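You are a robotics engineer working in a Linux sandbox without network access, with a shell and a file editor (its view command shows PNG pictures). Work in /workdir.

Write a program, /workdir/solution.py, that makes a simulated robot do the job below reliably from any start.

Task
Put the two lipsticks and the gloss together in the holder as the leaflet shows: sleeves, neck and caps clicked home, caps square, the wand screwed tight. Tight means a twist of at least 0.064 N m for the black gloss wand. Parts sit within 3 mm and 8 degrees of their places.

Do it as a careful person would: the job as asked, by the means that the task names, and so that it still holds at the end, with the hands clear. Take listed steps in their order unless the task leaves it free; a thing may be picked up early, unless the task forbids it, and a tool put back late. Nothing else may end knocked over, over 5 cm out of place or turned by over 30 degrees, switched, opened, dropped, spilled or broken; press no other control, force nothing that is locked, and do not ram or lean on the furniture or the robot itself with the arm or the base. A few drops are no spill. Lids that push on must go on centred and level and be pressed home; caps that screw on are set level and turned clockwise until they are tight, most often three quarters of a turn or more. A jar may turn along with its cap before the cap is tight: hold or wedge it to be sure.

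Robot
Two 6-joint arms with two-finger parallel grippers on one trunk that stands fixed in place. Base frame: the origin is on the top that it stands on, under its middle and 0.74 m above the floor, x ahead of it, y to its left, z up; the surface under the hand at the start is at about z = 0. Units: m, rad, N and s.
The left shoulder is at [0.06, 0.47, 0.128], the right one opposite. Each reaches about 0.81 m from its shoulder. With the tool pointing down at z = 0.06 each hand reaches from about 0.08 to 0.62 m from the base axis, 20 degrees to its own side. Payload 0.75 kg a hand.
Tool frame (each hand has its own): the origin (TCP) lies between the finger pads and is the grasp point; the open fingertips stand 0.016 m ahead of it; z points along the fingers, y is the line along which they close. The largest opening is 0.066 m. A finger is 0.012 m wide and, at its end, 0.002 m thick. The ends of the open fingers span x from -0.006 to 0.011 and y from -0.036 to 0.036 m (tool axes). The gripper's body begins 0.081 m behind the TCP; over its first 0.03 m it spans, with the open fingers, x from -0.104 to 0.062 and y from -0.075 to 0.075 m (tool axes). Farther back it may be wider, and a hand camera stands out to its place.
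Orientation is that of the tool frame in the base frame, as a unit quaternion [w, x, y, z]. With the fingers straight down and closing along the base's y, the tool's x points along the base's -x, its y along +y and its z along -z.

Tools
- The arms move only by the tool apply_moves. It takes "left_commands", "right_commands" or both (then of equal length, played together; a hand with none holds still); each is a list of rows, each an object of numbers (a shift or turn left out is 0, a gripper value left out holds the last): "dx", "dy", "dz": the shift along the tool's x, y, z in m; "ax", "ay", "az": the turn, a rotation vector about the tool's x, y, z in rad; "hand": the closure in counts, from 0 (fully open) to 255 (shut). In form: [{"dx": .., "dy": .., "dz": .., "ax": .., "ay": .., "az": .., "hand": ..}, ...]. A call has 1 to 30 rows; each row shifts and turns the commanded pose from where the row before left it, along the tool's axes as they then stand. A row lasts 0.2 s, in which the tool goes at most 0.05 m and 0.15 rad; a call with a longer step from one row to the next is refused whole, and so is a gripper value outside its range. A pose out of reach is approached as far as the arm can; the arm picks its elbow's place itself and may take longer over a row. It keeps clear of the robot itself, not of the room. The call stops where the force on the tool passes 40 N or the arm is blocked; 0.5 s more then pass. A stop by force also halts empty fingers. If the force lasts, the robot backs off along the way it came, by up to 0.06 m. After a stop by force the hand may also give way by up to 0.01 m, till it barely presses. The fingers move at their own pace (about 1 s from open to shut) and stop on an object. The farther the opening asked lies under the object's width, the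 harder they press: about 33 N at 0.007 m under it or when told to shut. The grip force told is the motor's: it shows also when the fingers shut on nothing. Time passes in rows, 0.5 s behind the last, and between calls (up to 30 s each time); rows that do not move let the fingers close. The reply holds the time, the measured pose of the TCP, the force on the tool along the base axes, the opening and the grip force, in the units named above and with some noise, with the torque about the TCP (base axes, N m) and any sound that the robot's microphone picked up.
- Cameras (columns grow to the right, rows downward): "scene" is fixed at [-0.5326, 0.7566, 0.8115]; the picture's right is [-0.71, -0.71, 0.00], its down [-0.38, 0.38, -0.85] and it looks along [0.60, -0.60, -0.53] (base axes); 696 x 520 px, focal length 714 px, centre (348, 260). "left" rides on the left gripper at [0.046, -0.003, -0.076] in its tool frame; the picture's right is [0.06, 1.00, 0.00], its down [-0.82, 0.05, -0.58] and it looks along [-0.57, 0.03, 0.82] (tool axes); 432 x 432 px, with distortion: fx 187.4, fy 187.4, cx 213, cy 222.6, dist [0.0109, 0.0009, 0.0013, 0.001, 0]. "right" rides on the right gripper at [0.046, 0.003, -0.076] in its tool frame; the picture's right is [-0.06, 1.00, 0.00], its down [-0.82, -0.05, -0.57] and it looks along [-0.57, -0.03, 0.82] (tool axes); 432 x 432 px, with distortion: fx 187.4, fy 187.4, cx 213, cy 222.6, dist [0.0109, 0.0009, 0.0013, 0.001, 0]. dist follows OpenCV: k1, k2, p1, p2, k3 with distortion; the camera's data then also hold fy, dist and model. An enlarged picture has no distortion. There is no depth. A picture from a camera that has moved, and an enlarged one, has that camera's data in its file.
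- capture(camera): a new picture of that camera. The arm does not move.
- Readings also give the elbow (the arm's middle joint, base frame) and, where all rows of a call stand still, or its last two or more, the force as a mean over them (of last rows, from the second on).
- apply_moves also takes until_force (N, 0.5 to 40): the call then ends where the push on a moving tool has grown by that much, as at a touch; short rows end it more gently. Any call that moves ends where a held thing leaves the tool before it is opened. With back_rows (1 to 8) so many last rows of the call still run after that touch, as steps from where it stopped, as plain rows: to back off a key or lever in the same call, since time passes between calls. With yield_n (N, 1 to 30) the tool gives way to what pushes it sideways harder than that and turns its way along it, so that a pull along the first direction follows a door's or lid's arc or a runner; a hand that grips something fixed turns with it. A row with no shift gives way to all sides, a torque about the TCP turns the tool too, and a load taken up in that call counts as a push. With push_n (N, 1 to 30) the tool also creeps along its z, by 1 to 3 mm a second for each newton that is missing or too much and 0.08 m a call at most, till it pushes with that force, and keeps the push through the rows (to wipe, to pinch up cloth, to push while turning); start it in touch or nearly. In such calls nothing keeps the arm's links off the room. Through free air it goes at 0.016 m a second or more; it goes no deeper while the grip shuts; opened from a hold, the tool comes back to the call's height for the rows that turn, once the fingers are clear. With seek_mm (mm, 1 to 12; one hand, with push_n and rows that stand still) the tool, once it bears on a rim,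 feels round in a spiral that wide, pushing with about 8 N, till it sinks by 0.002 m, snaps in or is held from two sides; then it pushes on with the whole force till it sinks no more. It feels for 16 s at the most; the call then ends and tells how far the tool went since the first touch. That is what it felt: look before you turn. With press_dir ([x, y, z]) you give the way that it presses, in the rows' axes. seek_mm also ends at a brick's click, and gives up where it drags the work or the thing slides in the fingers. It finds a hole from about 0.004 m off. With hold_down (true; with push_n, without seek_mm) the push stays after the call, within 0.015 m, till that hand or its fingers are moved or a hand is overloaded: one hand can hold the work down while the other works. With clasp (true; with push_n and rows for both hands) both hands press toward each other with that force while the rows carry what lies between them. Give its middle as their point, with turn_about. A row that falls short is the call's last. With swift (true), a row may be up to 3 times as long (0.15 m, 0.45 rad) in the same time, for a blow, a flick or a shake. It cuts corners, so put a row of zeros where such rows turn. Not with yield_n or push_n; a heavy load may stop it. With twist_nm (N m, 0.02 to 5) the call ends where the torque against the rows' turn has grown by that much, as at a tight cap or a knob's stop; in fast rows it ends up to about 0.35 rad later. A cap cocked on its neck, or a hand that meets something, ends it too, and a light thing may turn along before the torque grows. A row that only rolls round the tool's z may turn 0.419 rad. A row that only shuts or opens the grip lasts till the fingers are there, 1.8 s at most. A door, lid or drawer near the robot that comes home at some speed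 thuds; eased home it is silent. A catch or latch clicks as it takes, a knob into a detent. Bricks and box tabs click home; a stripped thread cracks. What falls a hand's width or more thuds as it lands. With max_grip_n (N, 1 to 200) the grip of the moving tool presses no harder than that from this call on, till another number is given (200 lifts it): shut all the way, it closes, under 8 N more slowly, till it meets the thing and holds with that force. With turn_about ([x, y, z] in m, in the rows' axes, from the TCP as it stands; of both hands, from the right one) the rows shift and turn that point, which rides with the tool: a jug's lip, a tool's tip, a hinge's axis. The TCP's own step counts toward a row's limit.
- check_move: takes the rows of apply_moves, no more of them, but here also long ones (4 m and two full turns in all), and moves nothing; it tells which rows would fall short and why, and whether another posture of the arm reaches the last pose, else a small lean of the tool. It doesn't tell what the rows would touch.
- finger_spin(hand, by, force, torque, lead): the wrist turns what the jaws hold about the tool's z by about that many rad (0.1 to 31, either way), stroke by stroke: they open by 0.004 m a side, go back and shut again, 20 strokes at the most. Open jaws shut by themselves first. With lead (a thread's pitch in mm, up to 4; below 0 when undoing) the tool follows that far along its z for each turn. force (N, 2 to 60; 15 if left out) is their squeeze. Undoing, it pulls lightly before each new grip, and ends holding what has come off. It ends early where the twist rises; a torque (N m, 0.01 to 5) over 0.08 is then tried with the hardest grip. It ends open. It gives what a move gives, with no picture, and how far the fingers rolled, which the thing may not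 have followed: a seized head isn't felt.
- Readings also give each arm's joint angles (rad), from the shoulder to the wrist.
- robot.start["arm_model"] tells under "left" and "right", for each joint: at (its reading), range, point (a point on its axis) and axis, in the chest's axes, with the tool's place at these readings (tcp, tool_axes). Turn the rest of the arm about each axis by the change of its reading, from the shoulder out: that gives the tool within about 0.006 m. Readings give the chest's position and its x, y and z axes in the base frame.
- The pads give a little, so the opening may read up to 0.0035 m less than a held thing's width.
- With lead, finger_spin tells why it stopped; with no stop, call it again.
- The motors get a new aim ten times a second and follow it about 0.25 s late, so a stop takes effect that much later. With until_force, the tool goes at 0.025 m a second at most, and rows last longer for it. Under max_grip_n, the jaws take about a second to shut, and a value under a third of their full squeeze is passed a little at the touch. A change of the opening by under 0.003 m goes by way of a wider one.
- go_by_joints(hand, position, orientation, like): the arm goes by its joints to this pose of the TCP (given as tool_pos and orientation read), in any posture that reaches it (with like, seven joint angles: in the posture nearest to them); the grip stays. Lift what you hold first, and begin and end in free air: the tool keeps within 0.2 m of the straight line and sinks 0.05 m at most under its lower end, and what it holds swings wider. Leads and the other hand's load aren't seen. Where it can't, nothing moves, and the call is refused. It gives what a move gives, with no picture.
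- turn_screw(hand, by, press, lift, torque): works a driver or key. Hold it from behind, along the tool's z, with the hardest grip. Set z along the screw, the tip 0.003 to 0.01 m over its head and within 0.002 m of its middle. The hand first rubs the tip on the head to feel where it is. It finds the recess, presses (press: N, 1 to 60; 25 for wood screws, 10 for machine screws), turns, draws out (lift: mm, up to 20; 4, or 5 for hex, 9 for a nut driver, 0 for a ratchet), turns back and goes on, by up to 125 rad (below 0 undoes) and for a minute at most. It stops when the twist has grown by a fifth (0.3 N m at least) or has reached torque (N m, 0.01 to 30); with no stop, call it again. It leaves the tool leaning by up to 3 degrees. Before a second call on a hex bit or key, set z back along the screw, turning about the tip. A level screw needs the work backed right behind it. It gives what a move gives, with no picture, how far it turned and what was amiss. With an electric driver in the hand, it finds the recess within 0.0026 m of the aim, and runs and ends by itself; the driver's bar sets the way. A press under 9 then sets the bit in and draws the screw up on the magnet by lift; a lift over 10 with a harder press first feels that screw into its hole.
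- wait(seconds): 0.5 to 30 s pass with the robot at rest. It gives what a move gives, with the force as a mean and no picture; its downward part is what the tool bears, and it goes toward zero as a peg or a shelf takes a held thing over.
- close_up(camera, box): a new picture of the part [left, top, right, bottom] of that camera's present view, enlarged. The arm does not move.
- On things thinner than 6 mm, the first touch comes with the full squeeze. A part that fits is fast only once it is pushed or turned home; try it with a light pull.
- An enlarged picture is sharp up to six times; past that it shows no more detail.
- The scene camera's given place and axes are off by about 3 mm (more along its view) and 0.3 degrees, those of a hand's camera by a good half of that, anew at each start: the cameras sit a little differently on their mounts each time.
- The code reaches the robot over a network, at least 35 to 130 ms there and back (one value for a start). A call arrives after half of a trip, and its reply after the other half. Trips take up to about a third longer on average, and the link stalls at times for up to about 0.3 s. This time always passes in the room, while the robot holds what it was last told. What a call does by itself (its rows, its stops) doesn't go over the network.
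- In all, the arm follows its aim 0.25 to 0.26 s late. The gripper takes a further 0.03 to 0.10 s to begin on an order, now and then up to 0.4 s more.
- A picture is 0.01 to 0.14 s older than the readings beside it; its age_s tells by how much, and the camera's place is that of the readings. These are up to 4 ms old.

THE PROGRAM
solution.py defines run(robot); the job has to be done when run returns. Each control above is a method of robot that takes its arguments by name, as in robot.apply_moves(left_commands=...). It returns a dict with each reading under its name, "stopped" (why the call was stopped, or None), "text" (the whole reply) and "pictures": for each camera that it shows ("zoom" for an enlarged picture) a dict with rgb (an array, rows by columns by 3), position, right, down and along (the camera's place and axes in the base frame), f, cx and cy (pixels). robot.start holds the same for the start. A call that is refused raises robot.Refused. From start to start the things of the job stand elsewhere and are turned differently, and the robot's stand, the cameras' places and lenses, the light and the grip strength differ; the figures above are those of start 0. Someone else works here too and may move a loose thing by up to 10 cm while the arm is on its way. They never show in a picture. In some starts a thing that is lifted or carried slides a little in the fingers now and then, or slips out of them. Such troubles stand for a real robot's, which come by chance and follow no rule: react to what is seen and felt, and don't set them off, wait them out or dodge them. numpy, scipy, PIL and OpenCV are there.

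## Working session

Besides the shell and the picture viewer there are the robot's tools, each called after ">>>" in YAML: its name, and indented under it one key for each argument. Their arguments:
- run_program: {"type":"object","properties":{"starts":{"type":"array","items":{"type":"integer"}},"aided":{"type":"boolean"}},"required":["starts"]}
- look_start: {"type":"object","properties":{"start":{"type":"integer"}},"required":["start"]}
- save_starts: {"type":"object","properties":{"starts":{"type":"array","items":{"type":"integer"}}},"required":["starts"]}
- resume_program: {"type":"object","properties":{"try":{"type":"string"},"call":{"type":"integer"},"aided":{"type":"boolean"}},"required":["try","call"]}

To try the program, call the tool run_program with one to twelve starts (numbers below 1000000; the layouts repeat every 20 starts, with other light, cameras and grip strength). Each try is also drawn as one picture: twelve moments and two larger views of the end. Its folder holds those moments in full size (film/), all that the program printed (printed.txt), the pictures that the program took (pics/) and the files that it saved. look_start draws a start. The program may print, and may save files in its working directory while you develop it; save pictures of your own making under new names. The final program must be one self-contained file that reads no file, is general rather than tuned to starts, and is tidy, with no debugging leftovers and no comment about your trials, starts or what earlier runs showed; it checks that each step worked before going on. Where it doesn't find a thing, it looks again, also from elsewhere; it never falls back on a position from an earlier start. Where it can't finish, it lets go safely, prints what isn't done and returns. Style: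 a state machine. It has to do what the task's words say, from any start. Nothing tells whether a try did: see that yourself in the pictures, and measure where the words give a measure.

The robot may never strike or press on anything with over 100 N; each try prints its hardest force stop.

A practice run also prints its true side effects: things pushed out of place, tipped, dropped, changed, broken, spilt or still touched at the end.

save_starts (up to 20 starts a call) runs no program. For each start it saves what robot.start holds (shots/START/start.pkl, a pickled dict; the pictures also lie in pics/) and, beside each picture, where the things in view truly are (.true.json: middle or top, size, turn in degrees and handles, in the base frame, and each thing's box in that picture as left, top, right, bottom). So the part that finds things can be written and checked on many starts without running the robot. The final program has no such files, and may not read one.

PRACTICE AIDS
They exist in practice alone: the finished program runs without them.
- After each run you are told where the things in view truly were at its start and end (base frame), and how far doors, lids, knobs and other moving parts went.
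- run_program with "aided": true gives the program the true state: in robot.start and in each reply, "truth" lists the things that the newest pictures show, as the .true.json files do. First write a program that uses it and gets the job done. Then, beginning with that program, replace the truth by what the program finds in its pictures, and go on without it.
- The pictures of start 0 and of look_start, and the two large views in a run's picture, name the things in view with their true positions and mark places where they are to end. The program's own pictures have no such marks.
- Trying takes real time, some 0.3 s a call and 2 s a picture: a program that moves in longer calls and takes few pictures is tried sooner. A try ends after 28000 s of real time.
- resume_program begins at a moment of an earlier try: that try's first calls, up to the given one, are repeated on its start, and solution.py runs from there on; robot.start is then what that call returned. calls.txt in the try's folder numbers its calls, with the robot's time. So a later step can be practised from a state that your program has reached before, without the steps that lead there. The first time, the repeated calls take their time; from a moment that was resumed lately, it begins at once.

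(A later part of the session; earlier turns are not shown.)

```bash
cd /workdir; tail -22 dev/ex8.py | cut -c1-220; for r in 012 013 014 015 016 017 022 023; do echo == $r; cat runs/${r}_start9/printed.txt | tail -12 | cut -c1-230; done; grep -n finger_spin runs/024_start200/calls.txt | cut -c1-400
```

```text
def run(robot):
    note(robot.start)
    cal, arms = setup(robot); L, R = arms["left"], arms["right"]
    warm(cal, arms, ["right"])
    G = grab(R, "coral tube", -22, 14); put(R, G, "coral tube", -1, 30, 0, 12, off=(1.5, 0))
    G = grab(R, "wiper neck", 50, 7, tilt=20); put(R, G, "wiper neck", -1, 84, 60, 8, presses=(3, 3, 3))
    G = grab(R, "gloss wand", 0, 18, back=3.6)
    put(R, G, "gloss wand", -1, 98, 0, 66, release=False)
    print(R.reply.keys())
    pickle.dump((cal.x, cal.covariance, R.aim, G), open("state.pkl", "wb"))
    for k in range(5):
        r = robot.finger_spin(hand="right", by=1.5, force=15, torque=0.08, lead=2); R.read(r)
        say(R, "spin"); print(r["right_ft_torque"], r["right_joint angles"])
        shot(R, (113, 70, 313, 270), "spin", cal=False); print(brief("gloss wand"), brief("wiper neck"), brief("coral tube"))
    save()
== 012
roll q6 162.7 lag -44.67 Tz 0.02 Fz 2.1 z 117.1 w 18.2 g 16.7 [] None
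   wand 23.0 [0.039, 0.13] neck -159.0
shut q6 123.6 lag -45.60 Tz 0.05 Fz 4.0 z 115.9 w 17.7 g 26.6 [] None
roll q6 125.0 lag -44.96 Tz 0.0 Fz -0.4 z 116.2 w 17.7 g 25.9 [] None
roll q6 127.2 lag -45.22 Tz 0.04 Fz 1.9 z 116.2 w 17.7 g 26.3 [] None
roll q6 128.9 lag -44.90 Tz 0.09 Fz 4.3 z 116.2 w 17.7 g 26.7 [] None
roll q6 131.1 lag -45.14 Tz 0.05 Fz 4.7 z 116.1 w 17.7 g 25.2 [] None
roll q6 132.9 lag -44.88 Tz 0.01 Fz -0.1 z 116.6 w 17.7 g 25.9 [] None
roll q6 140.7 lag -44.73 Tz 0.1 Fz 4.7 z 116.5 w 17.7 g 26.1 [] None
roll q6 148.9 lag -44.90 Tz 0.11 Fz 4.7 z 116.5 w 17.7 g 26.0 [] None
roll q6 156.8 lag -44.80 Tz 0.13 Fz 4.9 z 116.7 w 17.7 g 25.9 [] None
   wand 61.0 [0.041, 0.131] neck -120.0
== 013
roll q6 117.7 lag 0.29 Tz 0.08 Fz 4.1 z 121.6 w 17.6 g 18.0 [] None
   wand 104.0 [0.036, 0.125] neck -154.0
shut q6 78.6 lag -0.59 Tz -0.05 Fz 0.3 z 121.6 w 18.0 g 25.8 [] None
roll q6 79.9 lag 0.12 Tz 0.1 Fz 0.8 z 121.6 w 17.9 g 26.3 [] None
roll q6 81.9 lag 0.14 Tz 0.07 Fz -1.4 z 121.6 w 17.9 g 25.8 [] None
roll q6 83.8 lag 0.15 Tz 0.04 Fz -0.3 z 121.6 w 17.9 g 26.7 [] None
roll q6 86.1 lag -0.13 Tz 0.02 Fz -1.2 z 121.6 w 17.9 g 26.0 [] None
roll q6 87.8 lag 0.21 Tz -0.01 Fz -0.2 z 121.5 w 17.9 g 26.1 [] None
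roll q6 95.9 lag 0.09 Tz 0.01 Fz 3.6 z 121.5 w 17.9 g 25.9 [] None
roll q6 103.7 lag 0.35 Tz 0.1 Fz 3.3 z 121.4 w 17.9 g 26.2 [] None
roll q6 111.5 lag 0.52 Tz 0.06 Fz 2.7 z 121.4 w 17.9 g 25.5 [] None
   wand 71.0 [0.036, 0.124] neck -154.0
== 014
roll q6 -6.3 lag 0.29 Tz 0.02 Fz 1.8 z 121.3 w 17.6 g 17.7  
roll q6 -1.1 lag 0.07 Tz 0.05 Fz 1.6 z 121.2 w 17.6 g 18.4  
   wand 142.0 [0.035, 0.123] neck -155.0 tube 178.0
shut q6 -19.7 lag -0.32 Tz -0.01 Fz 0.1 z 121.3 w 17.8 g 25.9  
roll q6 -19.5 lag 0.51 Tz 0.01 Fz 0.2 z 121.4 w 17.8 g 26.0  
roll q6 -18.4 lag 0.38 Tz 0.03 Fz 0.4 z 121.5 w 17.8 g 25.6  
roll q6 -17.0 lag -0.02 Tz 0.07 Fz 0.7 z 121.5 w 17.8 g 25.7  
roll q6 -16.1 lag 0.10 Tz 0.05 Fz -0.4 z 121.5 w 17.8 g 26.2  
roll q6 -11.1 lag 0.13 Tz 0.03 Fz 0.5 z 121.5 w 17.8 g 26.0  
roll q6 -6.3 lag 0.34 Tz 0.07 Fz 1.0 z 121.4 w 17.8 g 26.6  
roll q6 -1.4 lag 0.38 Tz 0.03 Fz 1.5 z 121.3 w 17.8 g 26.2  
   wand 124.0 [0.035, 0.123] neck -155.0 tube 178.0
== 015
roll q6 -6.1 lag 0.10 Tz 0.07 Fz 3.1 z 121.8 w 17.8 g 17.8  
roll q6 -1.6 lag 0.60 Tz 0.05 Fz 4.5 z 121.7 w 17.8 g 17.7  
   wand -24.0 [0.034, 0.122] neck 85.0 tube 178.0
shut q6 -19.9 lag -0.14 Tz 0.0 Fz 1.6 z 121.7 w 17.0 g 25.5  
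roll q6 -19.1 lag 0.13 Tz 0.04 Fz 0.3 z 121.8 w 17.0 g 26.1  
roll q6 -18.5 lag 0.49 Tz 0.06 Fz 0.1 z 121.8 w 17.0 g 25.5  
roll q6 -17.3 lag 0.28 Tz 0.03 Fz -0.2 z 121.9 w 17.0 g 26.2  
roll q6 -16.1 lag 0.15 Tz 0.07 Fz 0.3 z 121.9 w 17.0 g 26.2  
roll q6 -11.1 lag 0.08 Tz 0.08 Fz 2.3 z 121.9 w 17.0 g 25.9  
roll q6 -6.3 lag 0.26 Tz 0.06 Fz 0.7 z 121.9 w 17.0 g 25.8  
roll q6 -1.5 lag 0.53 Tz 0.05 Fz 0.9 z 121.8 w 17.0 g 26.4  
   wand -42.0 [0.034, 0.123] neck 68.0 tube 178.0
== 016
twist 0.045 q6 -96.3 Tz 0.09 Fz 8.5 z 119.9 w 17.4      wand -37.0 diff 258.0 tube 178.0
twist 0.064 q6 -72.3 Tz 0.07 Fz 12.3 z 119.8 w 17.4      wand -61.0 diff 258.0 tube 178.0
twist 0.080 q6 -48.3 Tz 0.07 Fz 15.4 z 119.8 w 17.4      wand -85.0 diff 258.0 tube 178.0
twist 0.100 q6 -23.9 Tz 0.09 Fz 13.5 z 120.1 w 17.4      wand -110.0 diff 257.0 tube 178.0
twist 0.150 q6 -0.3 Tz 0.13 Fz 15.2 z 120.1 w 17.4      wand -133.0 diff 258.0 tube 178.0
shut q6 -119.7 Tz -0.01 Fz -0.3 z 124.2 w 17.4      wand -132.0 diff 258.0 tube 179.0
pressed q6 -119.7 Tz 0.04 Fz 18.2 z 123.2 w 17.4      wand -132.0 diff 258.0 tube 179.0
twist 0.045 q6 -96.7 Tz 0.07 Fz 13.0 z 123.2 w 17.4      wand -155.0 diff 258.0 tube 178.0
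twist 0.064 q6 -72.5 Tz 0.09 Fz 19.0 z 123.1 w 17.4      wand -180.0 diff 257.0 tube 178.0
twist 0.080 q6 -48.6 Tz 0.04 Fz 12.0 z 123.1 w 17.3      wand 156.0 diff 257.0 tube 178.0
twist 0.100 q6 -24.4 Tz 0.04 Fz 15.4 z 123.0 w 17.3      wand 132.0 diff 258.0 tube 178.0
twist 0.150 q6 -0.6 Tz 0.09 Fz 19.2 z 122.9 w 17.3      wand 108.0 diff 257.0 tube 178.0
== 017
finger_spin q6 -31.0 Tz 0.07 Fz 2.1 z 121.1 w 28.8 ['fingers rolled: 1.134', 'strokes: 2'] the twist at the wrist rose to the torque asked for    wand 87.0 diff 256.0 tube -180.0
step 0.10 twist 0.030 q6 -112.2 Tz -0.02 Fz 0.0 z 121.3 w 17.5  stopped in row 3 (right hand): the torque grew by the amount asked; the commanded pose is now the measured one    wand 80.0 diff 254.0 tube -180.0
step 0.10 twist 0.064 q6 -77.7 Tz -0.01 Fz 0.7 z 121.6 w 17.4  stopped in row 10 (right hand): the torque grew by the amount asked; the commanded pose is now the measured one    wand 37.0 diff 249.0 tube -178.0
step 0.20 twist 0.064 q6 -76.2 Tz -0.09 Fz -0.2 z 121.8 w 17.3  stopped in row 6 (right hand): the torque grew by the amount asked; the commanded pose is now the measured one    wand -2.0 diff 245.0 tube -178.0
step 0.40 twist 0.064 q6 -105.3 Tz -0.06 Fz 0.1 z 122.1 w 17.2 ['heard: pop'] stopped in row 3 (right hand): the torque grew by the amount asked; the commanded pose is now the measured one    wand 0.0 diff 253.0 tube -178.0
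step 0.40 twist 0.100 q6 -8.1 Tz 0.07 Fz 2.9 z 122.3 w 17.6      wand -114.0 diff 253.0 tube 179.0
step 0.40 twist 0.150 q6 -8.3 Tz 0.03 Fz -0.1 z 121.8 w 17.6      wand 132.0 diff 253.0 tube 179.0
== 022
finger_spin 0.10 q6 108 Tz 0.07 Fz 0.0 z 124.0 ['fingers rolled: 2.531', 'strokes: 7'] the arm has no room for the strokes  wand -109.0 diff 242.0 [0.034, 0.123]
finger_spin 0.15 q6 71 Tz 0.01 Fz -3.0 z 121.2 ['fingers rolled: 3.002', 'strokes: 2']   wand 98.0 diff 241.0 [0.034, 0.122]
step 0.05 twist 0.064 push 0 q6 -15 Tz 0.03 Fz -0.3 z 123.4 ['heard: pop']   wand 13.0 diff 242.0 [0.035, 0.124]
step 0.10 twist 0.080 push 0 q6 14 Tz 0.03 Fz 0.8 z 119.1    wand -100.0 diff 241.0 [0.035, 0.123]
step 0.10 twist 0.064 push 4 q6 14 Tz 0.07 Fz 2.8 z 117.9    wand 148.0 diff 241.0 [0.034, 0.122]
step 0.20 twist 0.100 push 4 q6 14 Tz 0.1 Fz 8.3 z 120.5    wand 34.0 diff 241.0 [0.034, 0.122]
step 0.20 twist 0.080 push 4 q6 14 Tz 0.07 Fz 9.9 z 121.5    wand -80.0 diff 241.0 [0.034, 0.122]
step 0.30 twist 0.100 push 4 q6 3 Tz 0.1 Fz 8.4 z 120.2    wand 177.0 diff 241.0 [0.034, 0.122]
step 0.40 twist 0.120 push 4 q6 14 Tz 0.02 Fz 1.1 z 119.5    wand 64.0 diff 242.0 [0.034, 0.122]
step 0.40 twist 0.100 push 4 q6 14 Tz 0.09 Fz 10.8 z 121.0    wand -50.0 diff 241.0 [0.034, 0.122]
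step 0.40 twist 0.300 push 4 q6 14 Tz 0.06 Fz 3.5 z 120.2    wand -164.0 diff 241.0 [0.034, 0.122]
 wand -164.0 diff 241.0 [0.034, 0.122]
== 023
press q6 -89 F [1.8, 5.1, 22.5] z 114.9  
 wand -19.0 diff 241.0 [0.033, 0.122] [0.075, 0.098] [0.018, 0.084]
up q6 -88 F [0.3, 0.5, -7.1] z 126.6  
 wand -19.0 diff 242.0 [0.045, 0.134] [0.087, 0.11] [0.018, 0.084]
press q6 -88 F [4.2, 7.3, -0.3] z 127.4  
press q6 -88 F [5.7, 8.1, 2.6] z 125.3  
press q6 -88 F [-1.2, -1.1, -0.5] z 124.9  
press q6 -88 F [0.7, 1.1, 7.0] z 123.1  
press q6 -88 F [2.5, 5.2, 11.2] z 122.9  
 wand -19.0 diff 242.0 [0.041, 0.13] [0.083, 0.106] [0.018, 0.084]
up q6 -88 F [0.2, 1.3, -5.8] z 128.2  
 wand -19.0 diff 242.0 [0.047, 0.136] [0.089, 0.112] [0.018, 0.084]
1145:1145 1606.5 s finger_spin
1316:1316 1902.1 s finger_spin
1331:1331 1987.2 s finger_spin
```

```bash
cd /workdir; grep -v "^        " runs/024_start200/trace.txt | awk '/choose (garnet|petal) bullet/{c=1} /choose garnet cap/{c=0} c' | grep -v "^\[.*\(choose\|approach\|grasp\)" | cut -c1-190 | head -60; grep -h "stopped: [a-z]" runs/024_start20*/trace.txt | sed 's/#[0-9]*//' | sort | uniq -c | cut -c1-250; grep -i "leaflet\|card" truth_all.txt | head -22 | cut -c1-160
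```

```text
     pick right c1.4 pad [443.9 -69.1   7.6] hd -1 tilt 15 roll -5 op 24
     refind True score 0.68 shift [ 1.   0.3 -0.1] [440.9 -68.8   5.8] tilt 90 | true tilt 90 err [ 1.4 -0.7 -0.2] agree [ 0.   0.  97.1]
     width 23.4
[394 t529] withdraw garnet bullet
     pick right c1.3 pad [444.9 -68.7   7.5] hd -0 tilt 15 roll -4 op 24
     refind True score 0.67 shift [-1.5 -0.2  0. ] [439.4 -69.    5.9] tilt 90 | true tilt 90 err [-0.1 -0.9 -0.1] agree [30.   0.  96.8]
     width 23.4
[405 t541] withdraw garnet bullet
[408 t544] survey garnet bullet
     garnet bullet [440.1 -68.8   5.8] tilt 90 | true tilt 90 err [ 0.7 -0.6 -0.2] score 0.78 margin 23  
     petal bullet [189.5  38.9  26. ] tilt 0 | true tilt 0 err [-0.  -0.1  0. ] score 0.90 margin 89  
     garnet cap [320.5 275.7  25.5] tilt 0 | true tilt 0 err [-0.1 -0.2 -0.5] yaw err 1 true 13.0 score 0.60 margin 60  
     petal cap [156.6 239.6  25.6] tilt 0 | true tilt 0 err [-0.  -0.4 -0.4] yaw err 1 true 1.0 score 0.74 margin 73  
     wiper neck [216.6 -56.9  19. ] tilt 180 | true tilt 0 err [0.1 0.2 0. ] score 0.60 margin 11 rival 
     gloss wand [ 378.4 -224.3   58.1] tilt 0 | true tilt 0 err [ 0.1 -0.1 -1.9] score 0.62 margin 0  socket
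     leaflet [163.8  29.3   0. ] board [298.5  -9.1  -0.6 288.6  -9.2  -0.1] cpu 54
     pick right c1.1 pad [444.1 -68.8   7.5] hd -0 tilt 15 roll 0 op 24
     refind True score 0.67 shift [-0.7 -0.2 -0. ] [439.4 -69.    5.7] tilt 90 | true tilt 90 err [-0.  -0.8 -0.3] agree [25.   0.  56.4]
     width 10.7
[466 t643] bring garnet bullet
     to right c8.3 pad [108.3 -93.2   6.5] hd 90 tilt 15 roll -0 op 20 | kept d[ 0.  -0.  -0.1] r[ 0.  -0.3  0.1] slid d[-2.5 -0.   5.2] r[-0. -3.  0.] [51.5 58.4] [61.9 53.9]
     held [109.7 -95.3  29.9] tilt 89 | true tilt 89 err [ 1.3 -2.3 -1.1] <<<
[469 t648] set_down garnet bullet
     refind True score 0.61 shift [-0.8 -1.9  0.1] [107.6 -99.1   5.8] tilt 90 | true tilt 90 err [ 1.2 -4.1 -0.2] <<< agree [  0.   0. 100.]
     pick right c1.3 pad [107.6 -95.1   6.3] hd 90 tilt 0 roll 4 op 24
     refind True score 0.66 shift [-0.1  2.2 -0. ] [107.5 -96.8   5.8] tilt 90 | true tilt 90 err [ 1.1 -1.8 -0.2] agree [ 0.   0.  97.7]
     width 10.4
[497 t675] bring garnet bullet
     to right c8.1 pad [  99.5 -254.3    8.1] hd 75 tilt 4 roll -0 op 20 | kept d[ 0.2 -0.   0.6] r[ 0.  -1.5 -0. ] slid d[-0.3 -0.   0.6] r[-0.   4.1  0. ] [52.4 68.5] [62.4 62.5]
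     held [ 100.5 -252.4   27.1] tilt 93 | true tilt 90 err [ 2.2 -0.5 -0.9]
[500 t679] set_down garnet bullet
     refind True score 0.64 shift [-0.7 -2.4  0.1] [  98.1 -259.6    5.7] tilt 90 | true tilt 90 err [ 0.7 -2.7 -0.3] <<< agree [  0.   0. 100.]
     pick right c1.4 pad [  99.1 -255.8    8.8] hd 75 tilt -45 roll -1 op 24
     refind True score 0.70 shift [ 0.3  2.9 -0.2] [  98.4 -256.7    5.5] tilt 90 | true tilt 90 err [ 1.1  0.2 -0.5] agree [ 0.  0. 60.]
     width 10.9
[524 t704] bring garnet bullet
     to right c4.6 pad [388.6 117.4  30. ] hd 90 tilt 45 roll -0 op 20 | kept d[0.7 0.  0. ] r[-0.1  0.3  0. ] slid d[-0.8  0.   6. ] r[-0. -0.  0.] [56.7 64.7] [52. 52.]
     held [387.5 127.1  49.8] tilt 1 | true tilt 1 err [ 1.   5.2 -1.2] <<<
[527 t709] bring garnet bullet
     to right c4.4 pad [384.4 163.8  33.7] hd 60 tilt 45 roll -0 op 20 | kept d[ 0.1  0.  -0. ] r[ 0. -0. -0.] slid d[-0.3  0.   3.6] r[ 0.   7.9 -0. ] [63.8 72.9] [50.7 63.9]
     held [393.7 175.3  42. ] tilt 8 | true tilt 1 err [ 6.2  9.2 -4. ] <<<
[530 t714] bring garnet bullet
     to right c4.9 pad [120.9 -91.5  26.5] hd -150 tilt 53 roll 0 op 20 | kept d[ 0.1 -0.   0. ] r[ 0.  -0.2 -0. ] slid d[0.4 0.  1.7] r[ 0.  10.9 -0. ] [68.5 75.3] [58.9 71. ]
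     held [109.3 -98.3  36. ] tilt 0 | true tilt 8 err [-9.  -5.5 -4. ] <<<
[534 t723] set_down garnet bullet
     refind True score 0.48 shift [2.8 0.6 0. ] [111.2 -98.2  18. ] tilt 0 | true tilt 0 err [-5.2 -3.4  0. ] <<< agree [  0.   0. 100.]
     pick left c0.2 pad [111.2 -98.2  25.5] hd -166 tilt 0 roll -0 op 24
     refind False score 0.33 shift [ 6.7  4.7 -0. ] [117.8 -93.5  18. ] tilt 0 | true tilt 0 err [ 1.5  1.3 -0. ] agree [ 0.   0.  85.7]
[554 t753] survey garnet bullet
     garnet bullet [116.7 -95.4  17.9] tilt 0 | true tilt 0 err [ 0.3 -0.5 -0.1] score 0.80 margin 52  
     petal bullet [189.4  39.1  26. ] tilt 0 | true tilt 0 err [-0. -0.  0.] score 0.88 margin 80  
     garnet cap [320.5 275.7  25.5] tilt 0 | true tilt 0 err [-0.1 -0.3 -0.5] yaw err 1 true 13.0 score 0.60 margin 64  
     petal cap [156.6 239.7  25.5] tilt 0 | true tilt 0 err [ 0.  -0.4 -0.5] yaw err 1 true 1.0 score 0.75 margin 73  
     wiper neck [216.4 -56.7  19. ] tilt 180 | true tilt 0 err [0.  0.2 0. ] score 0.61 margin 2 rival 
     gloss wand [ 378.3 -224.1   58.4] tilt 0 | true tilt 0 err [ 0.1 -0.1 -1.6] score 0.59 margin 0  socket
     leaflet [163.8  29.3   0. ] board [298.4  -9.   -0.8 288.5  -9.   -0.4] cpu 43
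     pick left c0.1 pad [116.7 -95.4  25.4] hd -140 tilt 0 roll 0 op 24
     refind True score 0.37 shift [0.9 2.2 0. ] [117.5 -93.2  18. ] tilt 0 | true tilt 0 err [ 1.2  1.7 -0. ] agree [  0.   0. 100.]
     width 24.2
[609 t857] withdraw garnet bullet
      2     apply_moves stopped: stopped in row 5 (left hand): it sank and bears again, or is held from two sides; the commanded pose is now the measured one heard: None
      2     apply_moves stopped: stopped in row 5 (left hand): it sank and bears again, or is held from two sides; the commanded pose is now the measured one heard: snap
      1     finger_spin stopped: the force on the tool changed by as much as was asked; the commanded pose is now the measured one heard: None
   lip set leaflet [0.559, 0.019, 0.133] [0.42, 0.193, 0.265] -90.0 0 [0.0, 0.265] 
   lip set leaflet [0.565, -0.06, 0.133] [0.42, 0.193, 0.265] -90.0 0 [0.0, 0.265] 
   lip set leaflet [0.565, -0.01, 0.133] [0.42, 0.193, 0.265] -90.0 0 [0.0, 0.265] 
   lip set leaflet [0.565, -0.01, 0.133] [0.42, 0.193, 0.265] -90.0 0 [0.0, 0.265] 
   lip set leaflet [0.566, -0.064, 0.133] [0.42, 0.193, 0.265] -90.0 0 [0.0, 0.265] 
   lip set leaflet [0.565, -0.01, 0.133] [0.42, 0.193, 0.265] -90.0 0 [0.0, 0.265] 
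   lip set leaflet [0.536, 0.007, 0.133] [0.42, 0.193, 0.265] -89.0 0 [0.0, 0.265] 
   lip set leaflet [0.543, -0.011, 0.133] [0.42, 0.193, 0.265] -88.0 0 [0.0, 0.265] 
   lip set leaflet [0.614, -0.032, 0.133] [0.42, 0.193, 0.265] -91.0 0 [0.0, 0.265] 
   lip set leaflet [0.565, -0.01, 0.133] [0.42, 0.193, 0.265] -90.0 0 [0.0, 0.265] 
   lip set leaflet [0.615, -0.01, 0.133] [0.42, 0.193, 0.265] -90.0 0 [0.0, 0.265] 
   lip set leaflet [0.598, 0.043, 0.133] [0.42, 0.193, 0.265] -91.0 0 [0.0, 0.265] 
   lip set leaflet [0.543, -0.045, 0.133] [0.42, 0.193, 0.265] -93.0 0 [0.0, 0.265] 
   lip set leaflet [0.565, -0.01, 0.133] [0.42, 0.193, 0.265] -90.0 0 [0.0, 0.265] 
   lip set leaflet [0.615, 0.03, 0.133] [0.42, 0.193, 0.265] -89.0 0 [0.0, 0.265] 
   lip set leaflet [0.565, -0.01, 0.133] [0.42, 0.193, 0.265] -90.0 0 [0.0, 0.265] 
   lip set leaflet [0.615, -0.06, 0.133] [0.42, 0.193, 0.265] -90.0 0 [0.0, 0.265] 
   lip set leaflet [0.555, -0.049, 0.133] [0.42, 0.193, 0.265] -92.0 0 [0.0, 0.265] 
   lip set leaflet [0.536, -0.02, 0.133] [0.42, 0.193, 0.265] -89.0 0 [0.0, 0.265] 
   lip set leaflet [0.607, -0.025, 0.133] [0.42, 0.193, 0.265] -90.0 0 [0.0, 0.265] 
```

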